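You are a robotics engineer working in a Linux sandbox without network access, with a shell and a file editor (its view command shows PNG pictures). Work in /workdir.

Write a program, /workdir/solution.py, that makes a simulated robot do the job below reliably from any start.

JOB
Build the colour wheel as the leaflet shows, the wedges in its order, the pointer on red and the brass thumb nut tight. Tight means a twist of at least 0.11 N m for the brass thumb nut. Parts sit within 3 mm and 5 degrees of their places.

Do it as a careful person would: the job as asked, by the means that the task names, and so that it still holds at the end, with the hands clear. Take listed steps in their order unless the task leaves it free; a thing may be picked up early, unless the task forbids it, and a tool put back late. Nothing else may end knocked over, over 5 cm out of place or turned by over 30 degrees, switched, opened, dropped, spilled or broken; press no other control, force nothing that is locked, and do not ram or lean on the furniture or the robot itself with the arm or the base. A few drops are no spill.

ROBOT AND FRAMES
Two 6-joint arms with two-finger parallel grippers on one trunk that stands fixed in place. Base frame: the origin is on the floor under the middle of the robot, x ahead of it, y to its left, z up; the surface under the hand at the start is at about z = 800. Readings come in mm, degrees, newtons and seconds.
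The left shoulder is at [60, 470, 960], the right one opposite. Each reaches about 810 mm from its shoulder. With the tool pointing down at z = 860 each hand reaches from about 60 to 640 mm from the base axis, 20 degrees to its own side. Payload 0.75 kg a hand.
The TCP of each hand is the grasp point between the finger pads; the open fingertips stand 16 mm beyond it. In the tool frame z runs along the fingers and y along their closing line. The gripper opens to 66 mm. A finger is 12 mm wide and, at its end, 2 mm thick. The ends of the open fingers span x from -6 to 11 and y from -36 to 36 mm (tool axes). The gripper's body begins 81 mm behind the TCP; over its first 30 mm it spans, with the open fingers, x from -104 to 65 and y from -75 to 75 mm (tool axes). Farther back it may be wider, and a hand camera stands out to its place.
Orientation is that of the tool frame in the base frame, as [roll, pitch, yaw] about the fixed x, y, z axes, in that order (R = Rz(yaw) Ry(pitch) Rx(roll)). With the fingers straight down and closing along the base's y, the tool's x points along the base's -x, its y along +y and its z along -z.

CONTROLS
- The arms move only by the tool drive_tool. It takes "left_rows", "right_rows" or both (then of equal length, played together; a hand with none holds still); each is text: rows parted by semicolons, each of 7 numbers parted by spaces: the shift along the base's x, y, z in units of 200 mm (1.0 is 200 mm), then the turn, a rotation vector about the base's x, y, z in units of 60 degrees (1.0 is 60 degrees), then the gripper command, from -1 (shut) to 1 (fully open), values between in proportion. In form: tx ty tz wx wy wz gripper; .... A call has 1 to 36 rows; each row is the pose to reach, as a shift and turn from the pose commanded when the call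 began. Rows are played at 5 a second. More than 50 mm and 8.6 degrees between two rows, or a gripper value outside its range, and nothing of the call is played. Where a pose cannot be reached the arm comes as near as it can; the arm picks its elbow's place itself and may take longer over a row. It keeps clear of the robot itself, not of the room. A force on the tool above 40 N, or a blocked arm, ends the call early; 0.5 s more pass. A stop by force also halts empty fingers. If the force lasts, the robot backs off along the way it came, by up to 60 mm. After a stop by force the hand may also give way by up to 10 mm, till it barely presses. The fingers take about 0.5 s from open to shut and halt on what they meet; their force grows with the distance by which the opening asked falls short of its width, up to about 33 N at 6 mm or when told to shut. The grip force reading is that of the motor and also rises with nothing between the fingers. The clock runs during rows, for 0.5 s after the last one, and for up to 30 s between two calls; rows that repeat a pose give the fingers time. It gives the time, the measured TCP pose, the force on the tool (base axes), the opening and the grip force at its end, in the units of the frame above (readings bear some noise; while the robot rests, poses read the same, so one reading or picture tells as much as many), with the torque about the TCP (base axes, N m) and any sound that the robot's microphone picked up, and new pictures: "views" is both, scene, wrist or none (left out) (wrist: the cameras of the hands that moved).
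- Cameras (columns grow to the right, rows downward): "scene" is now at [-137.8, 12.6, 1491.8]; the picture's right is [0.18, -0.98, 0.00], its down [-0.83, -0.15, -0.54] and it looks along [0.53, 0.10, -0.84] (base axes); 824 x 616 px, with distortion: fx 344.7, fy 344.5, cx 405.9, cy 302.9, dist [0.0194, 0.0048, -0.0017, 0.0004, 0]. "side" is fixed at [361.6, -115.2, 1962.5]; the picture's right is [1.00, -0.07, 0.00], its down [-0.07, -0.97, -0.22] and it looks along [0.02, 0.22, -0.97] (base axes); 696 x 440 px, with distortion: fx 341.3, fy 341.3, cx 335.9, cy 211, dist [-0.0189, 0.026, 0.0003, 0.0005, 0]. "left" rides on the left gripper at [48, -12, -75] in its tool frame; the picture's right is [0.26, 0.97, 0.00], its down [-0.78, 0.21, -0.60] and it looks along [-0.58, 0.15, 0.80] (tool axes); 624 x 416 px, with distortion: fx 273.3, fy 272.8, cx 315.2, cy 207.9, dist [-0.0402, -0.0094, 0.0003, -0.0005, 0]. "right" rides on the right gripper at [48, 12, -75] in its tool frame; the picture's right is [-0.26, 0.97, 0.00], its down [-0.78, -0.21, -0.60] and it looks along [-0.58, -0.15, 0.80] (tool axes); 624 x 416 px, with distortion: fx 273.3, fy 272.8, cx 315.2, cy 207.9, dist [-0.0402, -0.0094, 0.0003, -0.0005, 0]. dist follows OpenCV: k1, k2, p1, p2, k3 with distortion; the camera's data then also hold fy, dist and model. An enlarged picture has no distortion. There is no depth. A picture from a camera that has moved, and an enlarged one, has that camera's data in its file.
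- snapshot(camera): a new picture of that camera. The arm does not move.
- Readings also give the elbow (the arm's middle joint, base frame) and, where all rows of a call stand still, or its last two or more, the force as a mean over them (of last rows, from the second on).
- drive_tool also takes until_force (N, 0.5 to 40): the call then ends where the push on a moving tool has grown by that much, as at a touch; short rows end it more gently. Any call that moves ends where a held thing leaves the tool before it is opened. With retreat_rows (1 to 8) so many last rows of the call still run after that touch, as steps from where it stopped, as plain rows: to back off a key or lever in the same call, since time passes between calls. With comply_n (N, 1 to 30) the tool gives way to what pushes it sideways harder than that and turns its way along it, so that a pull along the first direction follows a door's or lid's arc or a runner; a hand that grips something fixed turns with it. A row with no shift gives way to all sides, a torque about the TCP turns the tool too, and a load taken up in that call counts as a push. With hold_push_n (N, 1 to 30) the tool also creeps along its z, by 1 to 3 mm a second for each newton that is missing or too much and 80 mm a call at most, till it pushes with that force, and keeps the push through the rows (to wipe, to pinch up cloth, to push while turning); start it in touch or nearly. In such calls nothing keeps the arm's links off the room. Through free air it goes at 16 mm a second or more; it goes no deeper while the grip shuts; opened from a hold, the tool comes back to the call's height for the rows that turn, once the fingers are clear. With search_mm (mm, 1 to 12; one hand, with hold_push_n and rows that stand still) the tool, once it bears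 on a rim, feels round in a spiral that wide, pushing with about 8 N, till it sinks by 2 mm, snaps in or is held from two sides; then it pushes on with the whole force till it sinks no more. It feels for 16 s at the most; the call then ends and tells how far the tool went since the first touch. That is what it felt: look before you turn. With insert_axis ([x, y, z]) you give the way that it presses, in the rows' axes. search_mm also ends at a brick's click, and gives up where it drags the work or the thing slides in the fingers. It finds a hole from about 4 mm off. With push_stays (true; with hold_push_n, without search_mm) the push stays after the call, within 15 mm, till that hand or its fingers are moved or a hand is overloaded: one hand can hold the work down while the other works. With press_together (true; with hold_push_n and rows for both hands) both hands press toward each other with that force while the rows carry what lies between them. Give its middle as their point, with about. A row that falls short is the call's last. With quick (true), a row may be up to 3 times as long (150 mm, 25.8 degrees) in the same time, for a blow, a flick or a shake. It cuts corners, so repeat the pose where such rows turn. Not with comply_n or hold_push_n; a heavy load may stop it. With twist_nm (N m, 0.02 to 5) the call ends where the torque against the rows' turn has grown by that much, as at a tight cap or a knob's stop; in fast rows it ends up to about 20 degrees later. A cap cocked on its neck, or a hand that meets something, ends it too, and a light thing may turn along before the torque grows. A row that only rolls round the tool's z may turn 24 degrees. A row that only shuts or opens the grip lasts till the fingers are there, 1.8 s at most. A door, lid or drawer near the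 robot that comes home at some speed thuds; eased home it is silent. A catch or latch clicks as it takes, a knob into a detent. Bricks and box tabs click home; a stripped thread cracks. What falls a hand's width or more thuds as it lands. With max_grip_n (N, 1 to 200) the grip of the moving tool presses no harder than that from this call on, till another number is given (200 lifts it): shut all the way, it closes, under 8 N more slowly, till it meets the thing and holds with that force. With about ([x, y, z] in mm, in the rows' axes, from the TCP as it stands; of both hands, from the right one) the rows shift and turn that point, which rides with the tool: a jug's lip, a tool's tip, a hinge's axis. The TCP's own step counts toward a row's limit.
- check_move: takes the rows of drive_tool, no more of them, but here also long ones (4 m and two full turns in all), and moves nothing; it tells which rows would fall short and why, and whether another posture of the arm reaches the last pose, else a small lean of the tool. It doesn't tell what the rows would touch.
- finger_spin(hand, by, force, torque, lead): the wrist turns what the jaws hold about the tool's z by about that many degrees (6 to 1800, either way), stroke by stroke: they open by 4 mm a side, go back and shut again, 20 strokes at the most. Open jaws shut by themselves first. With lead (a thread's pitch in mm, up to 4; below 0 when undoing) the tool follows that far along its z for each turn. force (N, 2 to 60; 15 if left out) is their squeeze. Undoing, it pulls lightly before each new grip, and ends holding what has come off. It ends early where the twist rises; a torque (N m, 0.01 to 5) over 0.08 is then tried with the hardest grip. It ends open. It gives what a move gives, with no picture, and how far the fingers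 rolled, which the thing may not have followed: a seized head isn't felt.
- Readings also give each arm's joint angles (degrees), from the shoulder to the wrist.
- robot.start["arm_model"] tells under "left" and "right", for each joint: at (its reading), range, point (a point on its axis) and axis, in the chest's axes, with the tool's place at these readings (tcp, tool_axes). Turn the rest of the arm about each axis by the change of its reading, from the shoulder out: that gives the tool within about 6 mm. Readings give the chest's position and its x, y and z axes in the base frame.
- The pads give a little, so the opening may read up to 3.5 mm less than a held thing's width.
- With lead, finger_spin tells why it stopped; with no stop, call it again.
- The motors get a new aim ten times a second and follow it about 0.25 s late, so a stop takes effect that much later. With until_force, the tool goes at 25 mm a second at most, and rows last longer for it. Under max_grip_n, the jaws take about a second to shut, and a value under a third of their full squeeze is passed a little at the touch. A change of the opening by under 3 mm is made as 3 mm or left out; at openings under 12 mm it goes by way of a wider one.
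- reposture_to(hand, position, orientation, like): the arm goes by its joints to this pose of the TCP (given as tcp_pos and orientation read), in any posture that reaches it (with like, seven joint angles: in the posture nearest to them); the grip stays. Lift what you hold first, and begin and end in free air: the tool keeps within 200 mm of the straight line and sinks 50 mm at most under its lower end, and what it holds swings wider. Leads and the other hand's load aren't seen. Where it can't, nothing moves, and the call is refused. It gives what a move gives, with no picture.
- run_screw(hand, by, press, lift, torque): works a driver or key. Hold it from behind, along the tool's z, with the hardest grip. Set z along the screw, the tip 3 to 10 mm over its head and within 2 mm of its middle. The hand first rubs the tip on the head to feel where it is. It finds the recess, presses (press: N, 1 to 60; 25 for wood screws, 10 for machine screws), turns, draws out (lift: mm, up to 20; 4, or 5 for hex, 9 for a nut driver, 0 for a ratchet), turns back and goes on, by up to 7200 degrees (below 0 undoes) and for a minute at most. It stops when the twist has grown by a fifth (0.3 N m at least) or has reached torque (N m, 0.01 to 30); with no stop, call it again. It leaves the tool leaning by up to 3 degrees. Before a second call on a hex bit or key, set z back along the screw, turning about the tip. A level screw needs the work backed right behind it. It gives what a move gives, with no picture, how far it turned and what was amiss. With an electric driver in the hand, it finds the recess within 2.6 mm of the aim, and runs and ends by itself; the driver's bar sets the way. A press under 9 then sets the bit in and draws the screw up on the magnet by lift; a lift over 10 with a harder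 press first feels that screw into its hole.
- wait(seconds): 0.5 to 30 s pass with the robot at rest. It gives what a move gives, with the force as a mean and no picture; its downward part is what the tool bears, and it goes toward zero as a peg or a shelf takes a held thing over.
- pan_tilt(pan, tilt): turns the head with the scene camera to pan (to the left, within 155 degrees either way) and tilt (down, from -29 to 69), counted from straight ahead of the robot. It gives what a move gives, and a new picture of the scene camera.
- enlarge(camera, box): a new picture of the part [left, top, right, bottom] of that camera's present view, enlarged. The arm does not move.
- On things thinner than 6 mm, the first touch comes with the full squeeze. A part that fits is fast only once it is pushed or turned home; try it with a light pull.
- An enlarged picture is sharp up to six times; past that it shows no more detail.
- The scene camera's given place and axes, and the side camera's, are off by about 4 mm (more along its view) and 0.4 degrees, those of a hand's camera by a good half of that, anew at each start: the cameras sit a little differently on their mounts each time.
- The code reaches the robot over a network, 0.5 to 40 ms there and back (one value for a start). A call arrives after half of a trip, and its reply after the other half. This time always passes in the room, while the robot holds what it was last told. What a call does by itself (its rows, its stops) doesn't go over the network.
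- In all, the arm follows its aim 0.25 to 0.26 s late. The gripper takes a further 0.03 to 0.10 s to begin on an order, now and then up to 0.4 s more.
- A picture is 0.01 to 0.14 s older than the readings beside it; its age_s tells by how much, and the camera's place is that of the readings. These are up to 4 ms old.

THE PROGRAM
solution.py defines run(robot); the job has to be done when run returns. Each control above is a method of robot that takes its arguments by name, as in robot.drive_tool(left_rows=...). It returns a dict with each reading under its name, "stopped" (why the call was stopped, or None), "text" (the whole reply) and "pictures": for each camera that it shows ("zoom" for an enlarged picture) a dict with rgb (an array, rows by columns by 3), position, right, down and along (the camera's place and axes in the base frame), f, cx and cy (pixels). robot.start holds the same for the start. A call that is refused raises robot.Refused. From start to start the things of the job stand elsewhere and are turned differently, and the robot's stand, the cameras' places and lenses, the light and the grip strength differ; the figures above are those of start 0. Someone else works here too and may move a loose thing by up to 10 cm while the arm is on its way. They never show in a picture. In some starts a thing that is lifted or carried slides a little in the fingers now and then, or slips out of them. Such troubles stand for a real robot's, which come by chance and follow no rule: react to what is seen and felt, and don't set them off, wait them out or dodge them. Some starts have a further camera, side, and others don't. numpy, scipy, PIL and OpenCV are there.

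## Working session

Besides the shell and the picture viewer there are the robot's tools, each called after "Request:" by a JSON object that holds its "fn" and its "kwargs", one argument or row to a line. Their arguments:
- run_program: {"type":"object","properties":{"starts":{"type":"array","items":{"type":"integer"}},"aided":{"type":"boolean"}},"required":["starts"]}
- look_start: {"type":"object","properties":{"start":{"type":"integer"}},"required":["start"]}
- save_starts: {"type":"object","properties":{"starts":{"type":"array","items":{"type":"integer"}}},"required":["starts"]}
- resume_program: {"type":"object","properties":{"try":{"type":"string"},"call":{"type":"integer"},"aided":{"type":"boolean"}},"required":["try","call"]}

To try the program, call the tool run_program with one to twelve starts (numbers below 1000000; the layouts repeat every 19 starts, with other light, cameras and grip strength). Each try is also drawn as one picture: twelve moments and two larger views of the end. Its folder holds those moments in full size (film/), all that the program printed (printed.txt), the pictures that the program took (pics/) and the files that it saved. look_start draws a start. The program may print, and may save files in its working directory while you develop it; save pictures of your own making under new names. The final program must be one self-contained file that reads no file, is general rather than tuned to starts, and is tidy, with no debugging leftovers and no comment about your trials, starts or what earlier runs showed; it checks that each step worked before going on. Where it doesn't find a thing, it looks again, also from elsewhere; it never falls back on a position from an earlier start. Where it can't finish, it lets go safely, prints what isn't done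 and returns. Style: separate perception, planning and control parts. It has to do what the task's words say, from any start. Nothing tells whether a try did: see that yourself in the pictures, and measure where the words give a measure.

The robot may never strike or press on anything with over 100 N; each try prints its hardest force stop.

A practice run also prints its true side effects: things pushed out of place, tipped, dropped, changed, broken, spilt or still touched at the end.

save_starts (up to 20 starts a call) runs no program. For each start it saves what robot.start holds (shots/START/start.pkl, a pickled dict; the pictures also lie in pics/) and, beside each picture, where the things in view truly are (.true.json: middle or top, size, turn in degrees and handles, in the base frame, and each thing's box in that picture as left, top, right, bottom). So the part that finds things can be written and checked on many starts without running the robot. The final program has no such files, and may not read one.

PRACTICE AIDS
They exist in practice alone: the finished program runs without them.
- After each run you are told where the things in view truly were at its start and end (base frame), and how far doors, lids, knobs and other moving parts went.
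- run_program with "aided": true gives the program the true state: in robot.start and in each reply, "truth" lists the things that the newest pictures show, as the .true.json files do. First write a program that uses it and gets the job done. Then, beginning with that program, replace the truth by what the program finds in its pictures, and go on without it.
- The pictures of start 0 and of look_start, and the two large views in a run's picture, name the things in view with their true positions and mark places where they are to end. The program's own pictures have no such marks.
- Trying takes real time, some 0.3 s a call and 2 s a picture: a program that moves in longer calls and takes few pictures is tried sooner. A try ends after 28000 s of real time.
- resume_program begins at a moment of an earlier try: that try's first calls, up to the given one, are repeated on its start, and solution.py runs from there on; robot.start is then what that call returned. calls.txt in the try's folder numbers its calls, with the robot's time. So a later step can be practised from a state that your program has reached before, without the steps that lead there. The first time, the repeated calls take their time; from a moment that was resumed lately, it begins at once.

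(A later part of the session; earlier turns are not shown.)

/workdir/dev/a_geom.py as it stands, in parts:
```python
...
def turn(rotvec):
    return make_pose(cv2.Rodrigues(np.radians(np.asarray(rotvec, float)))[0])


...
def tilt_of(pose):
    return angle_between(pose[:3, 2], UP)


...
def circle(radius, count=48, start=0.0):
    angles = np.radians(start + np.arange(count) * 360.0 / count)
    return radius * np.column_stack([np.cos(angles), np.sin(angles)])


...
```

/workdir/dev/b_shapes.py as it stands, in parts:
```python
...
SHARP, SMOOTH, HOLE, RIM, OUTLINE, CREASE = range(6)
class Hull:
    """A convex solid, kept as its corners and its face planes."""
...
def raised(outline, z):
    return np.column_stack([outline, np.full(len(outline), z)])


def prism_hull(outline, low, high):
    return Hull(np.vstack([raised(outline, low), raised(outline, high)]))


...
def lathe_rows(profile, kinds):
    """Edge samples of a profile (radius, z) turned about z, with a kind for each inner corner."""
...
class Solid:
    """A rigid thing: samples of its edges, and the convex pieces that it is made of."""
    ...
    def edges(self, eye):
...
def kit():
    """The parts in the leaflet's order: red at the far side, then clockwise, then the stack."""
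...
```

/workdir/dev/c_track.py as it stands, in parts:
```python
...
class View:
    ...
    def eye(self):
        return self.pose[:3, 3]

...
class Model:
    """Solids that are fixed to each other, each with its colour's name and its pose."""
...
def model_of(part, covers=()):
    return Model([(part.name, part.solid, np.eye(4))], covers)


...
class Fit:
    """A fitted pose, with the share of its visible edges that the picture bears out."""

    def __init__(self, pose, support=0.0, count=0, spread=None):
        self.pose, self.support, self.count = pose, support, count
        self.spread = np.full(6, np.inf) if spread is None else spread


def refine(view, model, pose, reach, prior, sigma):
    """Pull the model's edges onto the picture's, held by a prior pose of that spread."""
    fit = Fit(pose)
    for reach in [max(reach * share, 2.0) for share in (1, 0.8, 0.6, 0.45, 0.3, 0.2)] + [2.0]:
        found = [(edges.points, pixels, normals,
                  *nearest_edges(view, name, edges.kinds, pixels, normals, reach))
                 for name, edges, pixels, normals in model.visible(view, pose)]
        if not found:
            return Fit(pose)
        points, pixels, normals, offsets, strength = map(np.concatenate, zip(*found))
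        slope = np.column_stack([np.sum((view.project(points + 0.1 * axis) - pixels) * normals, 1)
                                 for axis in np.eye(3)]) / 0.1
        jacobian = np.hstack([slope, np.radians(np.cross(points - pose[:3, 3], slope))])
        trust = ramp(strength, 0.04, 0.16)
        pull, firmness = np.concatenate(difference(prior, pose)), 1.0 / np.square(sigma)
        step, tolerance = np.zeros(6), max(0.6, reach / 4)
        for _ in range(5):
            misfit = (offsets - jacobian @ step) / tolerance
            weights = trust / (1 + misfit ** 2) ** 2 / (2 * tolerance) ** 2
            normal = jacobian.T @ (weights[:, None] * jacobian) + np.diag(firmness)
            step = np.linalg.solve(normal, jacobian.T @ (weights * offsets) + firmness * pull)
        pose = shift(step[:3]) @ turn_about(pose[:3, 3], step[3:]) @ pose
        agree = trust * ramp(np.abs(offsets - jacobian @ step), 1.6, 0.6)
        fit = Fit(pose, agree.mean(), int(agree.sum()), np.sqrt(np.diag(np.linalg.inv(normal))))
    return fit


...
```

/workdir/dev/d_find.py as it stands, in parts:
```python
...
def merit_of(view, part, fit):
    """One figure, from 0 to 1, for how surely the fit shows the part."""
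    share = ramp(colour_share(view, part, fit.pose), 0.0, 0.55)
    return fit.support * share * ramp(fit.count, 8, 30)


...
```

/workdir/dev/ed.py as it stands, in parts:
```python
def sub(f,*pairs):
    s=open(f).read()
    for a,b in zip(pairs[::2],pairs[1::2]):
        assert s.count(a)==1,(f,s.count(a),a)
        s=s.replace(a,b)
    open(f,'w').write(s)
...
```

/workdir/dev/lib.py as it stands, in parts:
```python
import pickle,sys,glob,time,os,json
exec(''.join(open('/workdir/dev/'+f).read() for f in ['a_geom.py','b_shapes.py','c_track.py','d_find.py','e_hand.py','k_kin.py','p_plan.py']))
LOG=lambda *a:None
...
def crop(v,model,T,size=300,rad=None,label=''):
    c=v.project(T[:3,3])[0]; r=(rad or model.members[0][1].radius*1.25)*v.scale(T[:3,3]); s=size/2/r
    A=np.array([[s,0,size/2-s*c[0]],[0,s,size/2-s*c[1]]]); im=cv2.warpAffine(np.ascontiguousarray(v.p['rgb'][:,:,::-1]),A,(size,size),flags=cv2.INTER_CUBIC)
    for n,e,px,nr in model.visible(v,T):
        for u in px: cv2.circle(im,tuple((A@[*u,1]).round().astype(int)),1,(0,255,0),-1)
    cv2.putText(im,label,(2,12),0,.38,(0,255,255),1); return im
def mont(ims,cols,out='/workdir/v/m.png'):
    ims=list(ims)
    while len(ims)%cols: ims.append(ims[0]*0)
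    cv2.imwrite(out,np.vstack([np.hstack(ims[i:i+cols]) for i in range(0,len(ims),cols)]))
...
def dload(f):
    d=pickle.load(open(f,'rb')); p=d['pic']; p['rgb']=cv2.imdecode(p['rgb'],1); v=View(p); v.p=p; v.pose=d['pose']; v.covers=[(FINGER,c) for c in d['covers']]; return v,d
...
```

View /workdir/v/m.png

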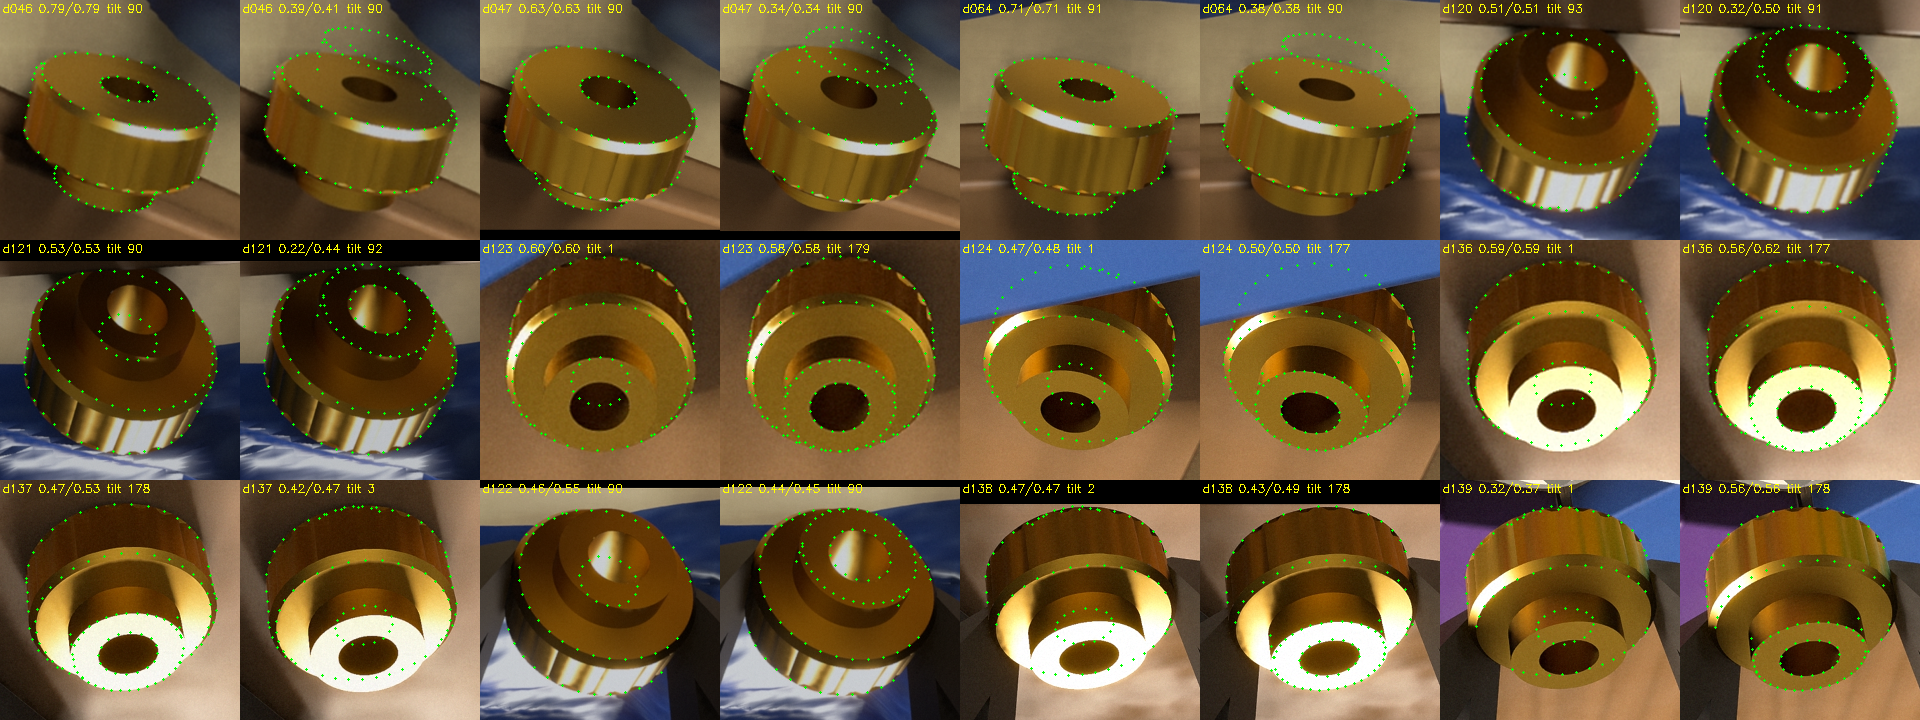

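```bash
cd /workdir/dev; mkdir -p old/v23; cp [a-r]_*.py e_hand2.py dbg.py old/v23/; cat ed.py; cat > e6.py <<'E'
from ed import *
sub('c_track.py','''    """A fitted pose, with the share of its visible edges that the picture bears out."""

    def __init__(self, pose, support=0.0, count=0, spread=None):
        self.pose, self.support, self.count = pose, support, count
        self.spread = np.full(6, np.inf) if spread is None else spread
''','''    """A fitted pose, with the share of its edges, and of its bore's, that the picture bears out."""

    def __init__(self, pose, support=0.0, count=0, bore=0.0):
        self.pose, self.support, self.count, self.bore = pose, support, count, bore
''')
sub('c_track.py','''        found = [(edges.points, pixels, normals,
''','''        found = [(edges.points, edges.kinds == HOLE, pixels, normals,
''')
sub('c_track.py','points, pixels, normals, offsets, strength = map','points, bore, pixels, normals, offsets, strength = map')
sub('c_track.py','np.sqrt(np.diag(np.linalg.inv(normal))))','agree[bore].sum() / (bore.sum() + 2))')
E
python3 e6.py; grep -n spread *.py | grep -v '^t\|^e[0-9]\|^x'; cat > t33.py <<'E'
from lib import *
nut=kit()[-1]; ims=[]; rows=[]
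for f in sorted(glob.glob('/workdir/runs/01[58]*/d*_nut.pkl')+glob.glob('/workdir/runs/02[03]*/d*_nut.pkl')):
    if 'sight' in f or 'seat' in f or ('023_' in f and int(os.path.basename(f)[1:].split('_')[0])>145): continue
    v,d=dload(f); T=d['fit'] if 'held' not in f else d['tool']@d['fit']
    out=[]; fs=[]
    for P in (T,T@turn([180,0,0])):
        ft=refine(v,model_of(nut),P,13,P,[20,20,10,8,8,8]); fs.append(ft); out.append('%.2f/%.2f bore %.2f tilt %3.0f'%(merit_of(v,nut,ft),ft.support,ft.bore,tilt_of(ft.pose)))
    print(f[14:-4].ljust(30),out,'FLIP'*int(fs[1].support+fs[1].bore>fs[0].support+fs[0].bore),'%.2f'%(fs[0].support+fs[0].bore-fs[1].support-fs[1].bore))
E
python3 t33.py
```

```text
def sub(f,*pairs):
    s=open(f).read()
    for a,b in zip(pairs[::2],pairs[1::2]):
        assert s.count(a)==1,(f,s.count(a),a)
        s=s.replace(a,b)
    open(f,'w').write(s)
def between(f,a,b,new):
    s=open(f).read(); i=s.index(a); j=s.index(b,i) if b else len(s); open(f,'w').write(s[:i]+new+s[j:])
c_track.py:233:    """Pull the model's edges onto the picture's, held by a prior pose of that spread."""
015_start0/d160_nut            ['0.86/0.86 bore 0.88 tilt  47', '0.51/0.51 bore 0.04 tilt 133']  1.20
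015_start0/d162_nut            ['0.88/0.88 bore 0.89 tilt  46', '0.51/0.51 bore 0.00 tilt 133']  1.26
015_start0/d163_nut            ['0.79/0.79 bore 0.89 tilt  46', '0.40/0.40 bore 0.00 tilt 134']  1.28
015_start0/d164_held_nut       ['0.86/0.86 bore 0.89 tilt  47', '0.21/0.28 bore 0.00 tilt 133']  1.46
015_start0/d165_held_nut       ['0.81/0.81 bore 0.89 tilt   1', '0.23/0.30 bore 0.00 tilt 179']  1.40
015_start0/d167_held_nut       ['0.79/0.79 bore 0.89 tilt   0', '0.23/0.29 bore 0.00 tilt 179']  1.38
015_start17/d103_nut           ['0.83/0.83 bore 0.89 tilt   1', '0.49/0.49 bore 0.05 tilt 179']  1.18
015_start17/d104_nut           ['0.77/0.77 bore 0.88 tilt   1', '0.43/0.43 bore 0.00 tilt 179']  1.22
015_start17/d105_held_nut      ['0.78/0.78 bore 0.77 tilt   1', '0.40/0.40 bore 0.04 tilt 179']  1.11
015_start17/d106_held_nut      ['0.70/0.70 bore 0.24 tilt   0', '0.44/0.44 bore 0.00 tilt 179']  0.50
015_start17/d108_held_nut      ['0.79/0.79 bore 0.55 tilt   3', '0.42/0.42 bore 0.00 tilt 177']  0.91
015_start2/d156_nut            ['0.91/0.91 bore 0.89 tilt   2', '0.53/0.53 bore 0.09 tilt 179']  1.18
015_start2/d157_nut            ['0.84/0.84 bore 0.89 tilt   2', '0.49/0.49 bore 0.05 tilt 178']  1.20
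015_start2/d158_held_nut       ['0.84/0.84 bore 0.81 tilt   2', '0.39/0.39 bore 0.01 tilt 178']  1.25
015_start2/d159_nut            ['0.89/0.89 bore 0.89 tilt   1', '0.52/0.52 bore 0.00 tilt 179']  1.25
015_start2/d160_nut            ['0.90/0.90 bore 0.82 tilt   1', '0.55/0.55 bore 0.06 tilt 179']  1.12
015_start2/d161_held_nut       ['0.81/0.81 bore 0.34 tilt   0', '0.49/0.49 bore 0.01 tilt 180']  0.66
015_start2/d162_held_nut       ['0.65/0.65 bore 0.00 tilt   4', '0.42/0.42 bore 0.00 tilt 176']  0.22
015_start2/d164_held_nut       ['0.66/0.66 bore 0.06 tilt   4', '0.43/0.43 bore 0.00 tilt 176']  0.29
015_start4/d135_nut            ['0.84/0.84 bore 0.40 tilt   4', '0.59/0.59 bore 0.11 tilt 176']  0.53
015_start4/d136_nut            ['0.81/0.81 bore 0.25 tilt   4', '0.56/0.56 bore 0.02 tilt 176']  0.48
015_start4/d137_held_nut       ['0.76/0.76 bore 0.00 tilt   4', '0.52/0.52 bore 0.01 tilt 176']  0.23
015_start4/d138_nut            ['0.87/0.87 bore 0.89 tilt   1', '0.49/0.49 bore 0.00 tilt 179']  1.27
015_start4/d139_nut            ['0.90/0.90 bore 0.89 tilt   1', '0.53/0.53 bore 0.02 tilt 179']  1.24
015_start4/d140_held_nut       ['0.94/0.94 bore 0.89 tilt   1', '0.46/0.47 bore 0.05 tilt 179']  1.30
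015_start4/d141_nut            ['0.82/0.82 bore 0.89 tilt   1', '0.47/0.47 bore 0.00 tilt 179']  1.24
015_start4/d142_nut            ['0.88/0.88 bore 0.89 tilt   1', '0.52/0.52 bore 0.03 tilt 179']  1.22
015_start4/d143_held_nut       ['0.87/0.87 bore 0.89 tilt   1', '0.44/0.44 bore 0.06 tilt 179']  1.27
015_start4/d145_nut            ['0.01/0.20 bore 0.00 tilt 104', '0.00/0.10 bore 0.00 tilt  77']  0.11
015_start4/d147_nut            ['0.30/0.35 bore 0.02 tilt  97', '0.17/0.22 bore 0.00 tilt  85']  0.15
015_start4/d149_nut            ['0.91/0.91 bore 0.89 tilt   1', '0.50/0.50 bore 0.08 tilt 179']  1.22
015_start4/d150_nut            ['0.88/0.88 bore 0.89 tilt   1', '0.51/0.51 bore 0.03 tilt 179']  1.24
015_start4/d151_held_nut       ['0.92/0.92 bore 0.89 tilt   1', '0.49/0.49 bore 0.09 tilt 179']  1.23
015_start4/d152_nut            ['0.88/0.88 bore 0.89 tilt   1', '0.51/0.51 bore 0.04 tilt 179']  1.21
015_start4/d153_nut            ['0.85/0.85 bore 0.89 tilt   1', '0.50/0.50 bore 0.03 tilt 179']  1.21
015_start4/d154_held_nut       ['0.85/0.85 bore 0.86 tilt   1', '0.44/0.44 bore 0.04 tilt 179']  1.23
015_start4/d155_nut            ['0.81/0.81 bore 0.89 tilt   1', '0.46/0.46 bore 0.00 tilt 179']  1.23
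015_start4/d156_nut            ['0.87/0.87 bore 0.89 tilt   1', '0.52/0.52 bore 0.04 tilt 179']  1.21
015_start4/d157_held_nut       ['0.95/0.95 bore 0.88 tilt   1', '0.46/0.46 bore 0.06 tilt 178']  1.32
015_start4/d158_nut            ['0.82/0.82 bore 0.89 tilt   1', '0.48/0.48 bore 0.01 tilt 179']  1.23
015_start4/d159_nut            ['0.92/0.92 bore 0.89 tilt   1', '0.52/0.52 bore 0.00 tilt 179']  1.29
015_start4/d160_held_nut       ['0.94/0.94 bore 0.89 tilt   2', '0.51/0.51 bore 0.00 tilt 178']  1.32
015_start4/d161_nut            ['0.86/0.86 bore 0.89 tilt   1', '0.49/0.49 bore 0.00 tilt 179']  1.26
015_start4/d162_nut            ['0.91/0.91 bore 0.89 tilt   1', '0.53/0.53 bore 0.00 tilt 179']  1.27
015_start4/d163_held_nut       ['0.93/0.93 bore 0.89 tilt   1', '0.49/0.49 bore 0.03 tilt 179']  1.29
015_start4/d164_nut            ['0.85/0.85 bore 0.89 tilt   1', '0.47/0.47 bore 0.01 tilt 179']  1.26
015_start4/d165_nut            ['0.89/0.89 bore 0.89 tilt   1', '0.53/0.53 bore 0.00 tilt 179']  1.25
015_start4/d166_held_nut       ['0.92/0.92 bore 0.89 tilt   1', '0.50/0.51 bore 0.05 tilt 179']  1.25
015_start4/d167_nut            ['0.83/0.83 bore 0.89 tilt   1', '0.48/0.48 bore 0.00 tilt 179']  1.24
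015_start4/d168_nut            ['0.89/0.89 bore 0.89 tilt   1', '0.51/0.51 bore 0.06 tilt 179']  1.20
015_start4/d169_held_nut       ['0.83/0.83 bore 0.86 tilt   1', '0.43/0.43 bore 0.02 tilt 179']  1.24
015_start4/d170_nut            ['0.83/0.83 bore 0.89 tilt   1', '0.48/0.48 bore 0.00 tilt 179']  1.24
015_start4/d171_nut            ['0.92/0.92 bore 0.89 tilt   1', '0.55/0.55 bore 0.00 tilt 179']  1.26
015_start4/d172_held_nut       ['0.95/0.95 bore 0.89 tilt   1', '0.45/0.49 bore 0.08 tilt 179']  1.28
015_start4/d173_nut            ['0.82/0.82 bore 0.89 tilt   1', '0.47/0.47 bore 0.00 tilt 179']  1.24
015_start4/d174_nut            ['0.83/0.83 bore 0.89 tilt   1', '0.48/0.48 bore 0.03 tilt 179']  1.21
015_start4/d175_held_nut       ['0.89/0.89 bore 0.87 tilt   0', '0.40/0.40 bore 0.06 tilt 180']  1.30
015_start4/d176_nut            ['0.82/0.82 bore 0.89 tilt   1', '0.47/0.47 bore 0.00 tilt 179']  1.23
015_start4/d177_nut            ['0.87/0.87 bore 0.89 tilt   1', '0.51/0.51 bore 0.04 tilt 179']  1.21
015_start4/d178_held_nut       ['0.87/0.87 bore 0.86 tilt   1', '0.39/0.42 bore 0.06 tilt 179']  1.26
015_start6/d109_nut            ['0.85/0.85 bore 0.89 tilt   1', '0.50/0.50 bore 0.01 tilt 179']  1.23
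015_start6/d110_nut            ['0.87/0.87 bore 0.89 tilt   1', '0.51/0.51 bore 0.06 tilt 179']  1.19
015_start6/d111_held_nut       ['0.81/0.81 bore 0.77 tilt   1', '0.43/0.43 bore 0.05 tilt 179']  1.11
015_start6/d112_held_nut       ['0.75/0.75 bore 0.65 tilt   2', '0.40/0.40 bore 0.00 tilt 178']  1.00
015_start6/d114_held_nut       ['0.79/0.79 bore 0.56 tilt   1', '0.42/0.42 bore 0.00 tilt 179']  0.93
015_start7/d116_nut            ['0.82/0.82 bore 0.88 tilt   1', '0.48/0.48 bore 0.01 tilt 179']  1.22
015_start7/d117_nut            ['0.76/0.76 bore 0.83 tilt   1', '0.43/0.43 bore 0.00 tilt 179']  1.15
015_start7/d119_nut            ['0.82/0.82 bore 0.88 tilt   1', '0.47/0.47 bore 0.01 tilt 180']  1.23
015_start7/d120_nut            ['0.79/0.79 bore 0.87 tilt   1', '0.46/0.46 bore 0.00 tilt 179']  1.20
015_start7/d121_held_nut       ['0.86/0.86 bore 0.87 tilt   3', '0.33/0.33 bore 0.00 tilt 177']  1.39
015_start7/d122_held_nut       ['0.76/0.76 bore 0.89 tilt   4', '0.35/0.35 bore 0.00 tilt 177']  1.30
015_start7/d124_held_nut       ['0.81/0.81 bore 0.89 tilt   5', '0.32/0.34 bore 0.00 tilt 175']  1.36
018_start1/d128_nut            ['0.86/0.86 bore 0.89 tilt  38', '0.49/0.49 bore 0.00 tilt 142']  1.26
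018_start1/d129_nut            ['0.88/0.88 bore 0.89 tilt  39', '0.50/0.50 bore 0.06 tilt 142']  1.22
018_start1/d130_held_nut       ['0.65/0.94 bore 0.85 tilt  40', '0.43/0.53 bore 0.10 tilt 140']  1.16
018_start1/d131_nut            ['0.94/0.94 bore 0.89 tilt   1', '0.56/0.56 bore 0.11 tilt 180']  1.16
018_start1/d132_nut            ['0.90/0.90 bore 0.89 tilt   0', '0.53/0.53 bore 0.00 tilt 180']  1.26
018_start1/d133_held_nut       ['0.90/0.94 bore 0.88 tilt   1', '0.40/0.41 bore 0.06 tilt 179']  1.35
018_start1/d134_held_nut       ['0.90/0.90 bore 0.86 tilt   0', '0.40/0.40 bore 0.06 tilt 179']  1.31
018_start1/d136_held_nut       ['0.86/0.86 bore 0.85 tilt   0', '0.39/0.39 bore 0.06 tilt 180']  1.25
018_start12/d167_nut           ['0.71/0.71 bore 0.87 tilt  27', '0.28/0.35 bore 0.00 tilt 158']  1.23
018_start12/d168_nut           ['0.66/0.66 bore 0.86 tilt  28', '0.29/0.34 bore 0.01 tilt 153']  1.17
018_start12/d169_held_nut      ['0.87/0.87 bore 0.84 tilt  27', '0.19/0.36 bore 0.06 tilt 153']  1.30
018_start12/d170_held_nut      ['0.92/0.92 bore 0.89 tilt   0', '0.27/0.41 bore 0.05 tilt 180']  1.35
018_start12/d172_held_nut      ['0.87/0.87 bore 0.89 tilt   0', '0.25/0.43 bore 0.06 tilt 180']  1.27
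018_start16/d117_nut           ['0.76/0.76 bore 0.78 tilt   3', '0.46/0.46 bore 0.00 tilt 176']  1.08
018_start16/d118_nut           ['0.74/0.74 bore 0.82 tilt   2', '0.46/0.46 bore 0.02 tilt 178']  1.08
018_start16/d119_held_nut      ['0.81/0.81 bore 0.76 tilt   3', '0.37/0.37 bore 0.03 tilt 177']  1.17
018_start16/d120_held_nut      ['0.96/0.96 bore 0.89 tilt   0', '0.43/0.43 bore 0.00 tilt 180']  1.42
018_start16/d122_held_nut      ['0.92/0.92 bore 0.89 tilt   0', '0.37/0.38 bore 0.00 tilt 180']  1.43
018_start23/d182_nut           ['0.85/0.85 bore 0.89 tilt   4', '0.50/0.50 bore 0.01 tilt 176']  1.24
018_start23/d183_nut           ['0.82/0.82 bore 0.87 tilt   4', '0.49/0.49 bore 0.06 tilt 176']  1.15
018_start23/d184_held_nut      ['0.81/0.85 bore 0.89 tilt   3', '0.36/0.38 bore 0.00 tilt 177']  1.36
018_start23/d185_nut           ['0.85/0.85 bore 0.89 tilt   1', '0.46/0.46 bore 0.00 tilt 179']  1.27
018_start23/d186_nut           ['0.75/0.75 bore 0.89 tilt   1', '0.44/0.44 bore 0.00 tilt 179']  1.20
018_start23/d187_held_nut      ['0.09/0.29 bore 0.00 tilt   1', '0.04/0.22 bore 0.00 tilt 179']  0.07
018_start23/d188_held_nut      ['0.13/0.31 bore 0.00 tilt   2', '0.05/0.21 bore 0.01 tilt 176']  0.09
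018_start23/d190_nut           ['0.84/0.84 bore 0.89 tilt   4', '0.46/0.46 bore 0.00 tilt 176']  1.27
018_start23/d191_nut           ['0.82/0.82 bore 0.89 tilt   3', '0.46/0.46 bore 0.00 tilt 177']  1.26
018_start23/d192_nut           ['0.76/0.76 bore 0.89 tilt   3', '0.41/0.41 bore 0.00 tilt 177']  1.24
018_start23/d193_held_nut      ['0.87/0.87 bore 0.89 tilt   3', '0.28/0.33 bore 0.05 tilt 177']  1.38
018_start23/d194_held_nut      ['0.88/0.88 bore 0.89 tilt   0', '0.25/0.31 bore 0.00 tilt 180']  1.46
018_start23/d196_held_nut      ['0.78/0.78 bore 0.89 tilt   0', '0.18/0.29 bore 0.00 tilt 180']  1.38
018_start38/d109_nut           ['0.82/0.82 bore 0.86 tilt  47', '0.45/0.45 bore 0.02 tilt 133']  1.21
018_start38/d110_nut           ['0.79/0.79 bore 0.89 tilt  47', '0.43/0.43 bore 0.00 tilt 132']  1.25
018_start38/d111_held_nut      ['0.88/0.88 bore 0.89 tilt  48', '0.34/0.34 bore 0.00 tilt 132']  1.42
018_start38/d113_nut           ['0.83/0.83 bore 0.89 tilt   0', '0.49/0.49 bore 0.11 tilt 179']  1.11
018_start38/d114_nut           ['0.79/0.79 bore 0.89 tilt   1', '0.47/0.47 bore 0.00 tilt 179']  1.20
018_start38/d115_held_nut      ['0.98/0.98 bore 0.89 tilt   0', '0.47/0.47 bore 0.00 tilt 180']  1.40
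018_start38/d116_held_nut      ['0.79/0.79 bore 0.89 tilt   0', '0.39/0.39 bore 0.04 tilt 180']  1.24
018_start38/d118_held_nut      ['0.76/0.76 bore 0.88 tilt   0', '0.37/0.37 bore 0.06 tilt 179']  1.21
018_start38/d123_nut           ['0.72/0.72 bore 0.89 tilt  25', '0.44/0.44 bore 0.16 tilt 155']  1.00
018_start38/d124_nut           ['0.77/0.77 bore 0.72 tilt  24', '0.50/0.50 bore 0.15 tilt 156']  0.84
018_start38/d125_nut           ['0.84/0.84 bore 0.83 tilt  24', '0.51/0.51 bore 0.05 tilt 156']  1.12
018_start38/d126_held_nut      ['0.79/0.79 bore 0.62 tilt  22', '0.49/0.49 bore 0.03 tilt 158']  0.89
018_start38/d127_held_nut      ['0.92/0.92 bore 0.89 tilt   1', '0.46/0.46 bore 0.00 tilt 179']  1.34
018_start38/d129_held_nut      ['0.92/0.92 bore 0.89 tilt   0', '0.47/0.47 bore 0.00 tilt 180']  1.34
020_start12/d114_nut           ['0.72/0.72 bore 0.85 tilt  28', '0.40/0.43 bore 0.00 tilt 152']  1.14
020_start12/d115_nut           ['0.67/0.67 bore 0.82 tilt  29', '0.28/0.35 bore 0.00 tilt 152']  1.14
020_start12/d116_held_nut      ['0.90/0.90 bore 0.84 tilt  28', '0.20/0.36 bore 0.03 tilt 151']  1.35
020_start12/d117_nut           ['0.90/0.90 bore 0.89 tilt   0', '0.54/0.54 bore 0.00 tilt 180']  1.25
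020_start12/d118_nut           ['0.86/0.86 bore 0.89 tilt   0', '0.49/0.49 bore 0.00 tilt 180']  1.27
020_start12/d119_held_nut      ['0.81/0.81 bore 0.89 tilt   1', '0.34/0.34 bore 0.00 tilt 178']  1.37
020_start12/d120_held_nut      ['0.81/0.81 bore 0.89 tilt   1', '0.33/0.33 bore 0.00 tilt 179']  1.37
020_start12/d122_held_nut      ['0.87/0.87 bore 0.88 tilt   1', '0.34/0.34 bore 0.00 tilt 179']  1.41
020_start13/d144_nut           ['0.82/0.82 bore 0.85 tilt  91', '0.36/0.38 bore 0.01 tilt  89']  1.28
020_start13/d145_nut           ['0.63/0.63 bore 0.86 tilt  91', '0.34/0.34 bore 0.04 tilt  90']  1.11
020_start13/d146_held_nut      ['0.74/0.74 bore 0.85 tilt  91', '0.21/0.28 bore 0.11 tilt  88']  1.21
020_start13/d147_nut           ['0.85/0.85 bore 0.77 tilt  41', '0.54/0.54 bore 0.02 tilt 139']  1.07
020_start13/d149_nut           ['0.78/0.78 bore 0.62 tilt  42', '0.49/0.49 bore 0.06 tilt 138']  0.84
020_start13/d150_nut           ['0.74/0.74 bore 0.59 tilt  41', '0.44/0.44 bore 0.03 tilt 139']  0.87
020_start13/d151_held_nut      ['0.85/0.85 bore 0.89 tilt  41', '0.37/0.37 bore 0.00 tilt 139']  1.37
020_start13/d152_held_nut      ['0.83/0.83 bore 0.89 tilt   0', '0.26/0.31 bore 0.04 tilt 179']  1.37
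020_start13/d154_held_nut      ['0.81/0.81 bore 0.89 tilt   0', '0.26/0.30 bore 0.05 tilt 179']  1.34
020_start13/d156_held_nut      ['0.84/0.84 bore 0.89 tilt   1', '0.22/0.29 bore 0.00 tilt 178']  1.44
020_start13/d158_held_nut      ['0.87/0.87 bore 0.89 tilt   0', '0.29/0.32 bore 0.00 tilt 180']  1.44
020_start13/d160_held_nut      ['0.81/0.81 bore 0.89 tilt   0', '0.16/0.26 bore 0.00 tilt 179']  1.44
020_start13/d162_held_nut      ['0.87/0.87 bore 0.89 tilt   1', '0.26/0.31 bore 0.02 tilt 179']  1.44
020_start13/d164_held_nut      ['0.84/0.84 bore 0.89 tilt   1', '0.31/0.33 bore 0.00 tilt 179']  1.40
020_start13/d166_held_nut      ['0.81/0.81 bore 0.89 tilt   0', '0.20/0.28 bore 0.01 tilt 180']  1.42
020_start16/d113_nut           ['0.75/0.75 bore 0.78 tilt   2', '0.46/0.46 bore 0.01 tilt 178']  1.05
020_start16/d114_nut           ['0.71/0.71 bore 0.63 tilt   2', '0.42/0.42 bore 0.00 tilt 178']  0.92
020_start16/d115_held_nut      ['0.75/0.75 bore 0.86 tilt   2', '0.31/0.32 bore 0.00 tilt 177']  1.28
020_start16/d116_held_nut      ['0.94/0.94 bore 0.89 tilt   2', '0.35/0.35 bore 0.00 tilt 178']  1.47
020_start16/d118_held_nut      ['0.87/0.92 bore 0.89 tilt   0', '0.33/0.36 bore 0.00 tilt 180']  1.45
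020_start8/d131_nut            ['0.71/0.71 bore 0.89 tilt  12', '0.42/0.42 bore 0.03 tilt 168']  1.15
020_start8/d132_nut            ['0.75/0.75 bore 0.85 tilt  10', '0.48/0.48 bore 0.07 tilt 170']  1.06
020_start8/d133_held_nut       ['0.76/0.76 bore 0.55 tilt  11', '0.52/0.52 bore 0.03 tilt 169']  0.76
020_start8/d134_held_nut       ['0.84/0.84 bore 0.89 tilt   1', '0.44/0.44 bore 0.01 tilt 179']  1.28
020_start8/d136_held_nut       ['0.85/0.85 bore 0.89 tilt   0', '0.44/0.44 bore 0.01 tilt 180']  1.29
023_start13/d046_nut           ['0.79/0.79 bore 0.86 tilt  90', '0.38/0.40 bore 0.00 tilt  90']  1.24
023_start13/d047_nut           ['0.64/0.64 bore 0.87 tilt  90', '0.35/0.35 bore 0.01 tilt  90']  1.15
023_start13/d059_nut           ['0.45/0.48 bore 0.11 tilt  93', '0.25/0.49 bore 0.00 tilt  88']  0.10
023_start13/d062_nut           ['0.75/0.75 bore 0.00 tilt  92', '0.55/0.55 bore 0.00 tilt  90']  0.21
023_start13/d063_nut           ['0.65/0.65 bore 0.00 tilt  94', '0.26/0.40 bore 0.00 tilt  85']  0.26
023_start13/d064_nut           ['0.71/0.71 bore 0.83 tilt  91', '0.40/0.40 bore 0.00 tilt  90']  1.13
023_start13/d076_nut           ['0.44/0.65 bore 0.00 tilt  87', '0.29/0.43 bore 0.00 tilt  93']  0.22
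023_start13/d077_nut           ['0.13/0.32 bore 0.01 tilt 179', '0.03/0.36 bore 0.06 tilt   2'] FLIP -0.09
023_start13/d089_nut           ['0.73/0.73 bore 0.00 tilt  90', '0.41/0.46 bore 0.00 tilt  90']  0.27
023_start13/d090_nut           ['0.21/0.77 bore 0.00 tilt  81', '0.10/0.40 bore 0.00 tilt  97']  0.37
023_start13/d102_nut           ['0.24/0.25 bore 0.10 tilt 137', '0.13/0.23 bore 0.00 tilt  42']  0.12
023_start13/d120_nut           ['0.51/0.51 bore 0.05 tilt  93', '0.33/0.48 bore 0.00 tilt  89']  0.08
023_start13/d121_nut           ['0.50/0.51 bore 0.12 tilt  90', '0.22/0.42 bore 0.00 tilt  89']  0.20
023_start13/d122_held_nut      ['0.46/0.55 bore 0.00 tilt  90', '0.45/0.46 bore 0.04 tilt  90']  0.06
023_start13/d123_nut           ['0.60/0.60 bore 0.03 tilt   2', '0.59/0.59 bore 0.89 tilt 179'] FLIP -0.85
023_start13/d124_nut           ['0.50/0.50 bore 0.03 tilt   1', '0.46/0.46 bore 0.11 tilt 178'] FLIP -0.04
023_start13/d136_nut           ['0.59/0.59 bore 0.00 tilt   1', '0.56/0.61 bore 0.64 tilt 178'] FLIP -0.65
023_start13/d137_nut           ['0.48/0.53 bore 0.54 tilt 178', '0.42/0.47 bore 0.00 tilt   3']  0.60
023_start13/d138_held_nut      ['0.47/0.47 bore 0.00 tilt   2', '0.41/0.46 bore 0.13 tilt 177'] FLIP -0.11
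023_start13/d139_held_nut      ['0.32/0.37 bore 0.00 tilt   1', '0.57/0.57 bore 0.66 tilt 178'] FLIP -0.86
023_start13/d141_held_nut      ['0.29/0.36 bore 0.04 tilt   1', '0.45/0.45 bore 0.12 tilt 179'] FLIP -0.17cp: warning: source file 'e_hand2.py' specified more than once
```

```bash
cd /workdir/dev; cat > t34.py <<'E'
from lib import *
def mk(rc,lc,rb):
    top, bottom = 5, -5-lc
    head = [(13, top), (14, top - 1), (14, 1 - top), (13, -top)]
    profile = [(4.3, 0), (4.3, top), *head, (rc, -top), (rc, bottom), (rb, bottom), (rb, 0)]
    rows = lathe_rows(profile, [HOLE, SHARP, SMOOTH, SMOOTH, SHARP, None, SHARP, HOLE])
    return Solid(rows, [Hull(np.vstack([raised(circle(radius, 16), z) for radius, z in head])), prism_hull(circle(rc, 16), bottom, -top)])
D=[]
for n,fl in [('d120_nut',1),('d121_nut',1),('d123_nut',1),('d124_nut',1),('d136_nut',1),('d137_nut',0),('d122_held_nut',1),('d138_held_nut',1),('d139_held_nut',1),('d141_held_nut',1),('d046_nut',0),('d064_nut',0)]:
    v,d=dload('/workdir/runs/023_start13/%s.pkl'%n); T=d['fit'] if 'held' not in n else d['tool']@d['fit']
    D.append((v,T@turn([180*fl,0,0])))
for rc,lc,rb in [(8,6,4.3),(8.4,6,4.3),(7.6,6,4.3),(8,6.5,4.3),(8,5.5,4.3),(8,7,4.3),(8,6,4.0),(8,6,4.6)]:
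    M=Model([('nut',mk(rc,lc,rb),np.eye(4))]); r=[]
    for v,T in D:
        f=refine(v,M,T,25,T,[20,20,10,8,8,8]); f=refine(v,M,f.pose,8,T,[20,20,10,8,8,8]); r.append((f.support,f.bore))
    r=np.array(r); print(rc,lc,rb,r.mean(0),r[:,0],r[:,1])
ims=[]
M=model_of(kit()[-1])
for v,T in D[:8]:
    f=refine(v,M,T,25,T,[20,20,10,8,8,8]); f=refine(v,M,f.pose,8,T,[20,20,10,8,8,8]); ims.append(crop(v,M,f.pose,480))
mont(ims,4)
E
python3 t34.py
```

```text
8 6 4.3 [0.55 0.51] [0.5  0.41 0.58 0.45 0.62 0.53 0.38 0.49 0.56 0.52 0.79 0.72] [0.   0.   0.89 0.62 0.63 0.54 0.02 0.46 0.66 0.68 0.84 0.83]
8.4 6 4.3 [0.66 0.65] [0.55 0.45 0.66 0.55 0.77 0.73 0.46 0.76 0.76 0.71 0.76 0.77] [0.   0.   0.89 0.81 0.88 0.89 0.06 0.86 0.85 0.78 0.89 0.89]
7.6 6 4.3 [0.48 0.45] [0.42 0.4  0.54 0.42 0.48 0.42 0.42 0.43 0.46 0.4  0.69 0.65] [0.   0.   0.89 0.11 0.89 0.48 0.   0.51 0.39 0.42 0.78 0.89]
8 6.5 4.3 [0.51 0.48] [0.46 0.36 0.62 0.41 0.62 0.47 0.4  0.38 0.45 0.47 0.77 0.72] [0.   0.   0.7  0.45 0.61 0.47 0.05 0.48 0.63 0.59 0.89 0.89]
8 5.5 4.3 [0.52 0.54] [0.49 0.41 0.6  0.46 0.56 0.44 0.43 0.46 0.51 0.51 0.68 0.64] [0.   0.   0.89 0.8  0.89 0.54 0.05 0.22 0.66 0.68 0.81 0.89]
8 7 4.3 [0.48 0.41] [0.45 0.42 0.61 0.4  0.54 0.38 0.33 0.46 0.48 0.4  0.64 0.67] [0.01 0.01 0.68 0.47 0.6  0.42 0.03 0.09 0.39 0.48 0.88 0.89]
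8 6 4.0 [0.55 0.43] [0.51 0.4  0.56 0.47 0.58 0.54 0.37 0.56 0.54 0.57 0.79 0.72] [0.   0.   0.37 0.44 0.64 0.53 0.01 0.57 0.5  0.46 0.84 0.83]
8 6 4.6 [0.53 0.25] [0.51 0.4  0.56 0.47 0.55 0.51 0.42 0.45 0.48 0.49 0.79 0.72] [0.   0.   0.26 0.11 0.23 0.17 0.04 0.11 0.23 0.23 0.84 0.83]
```

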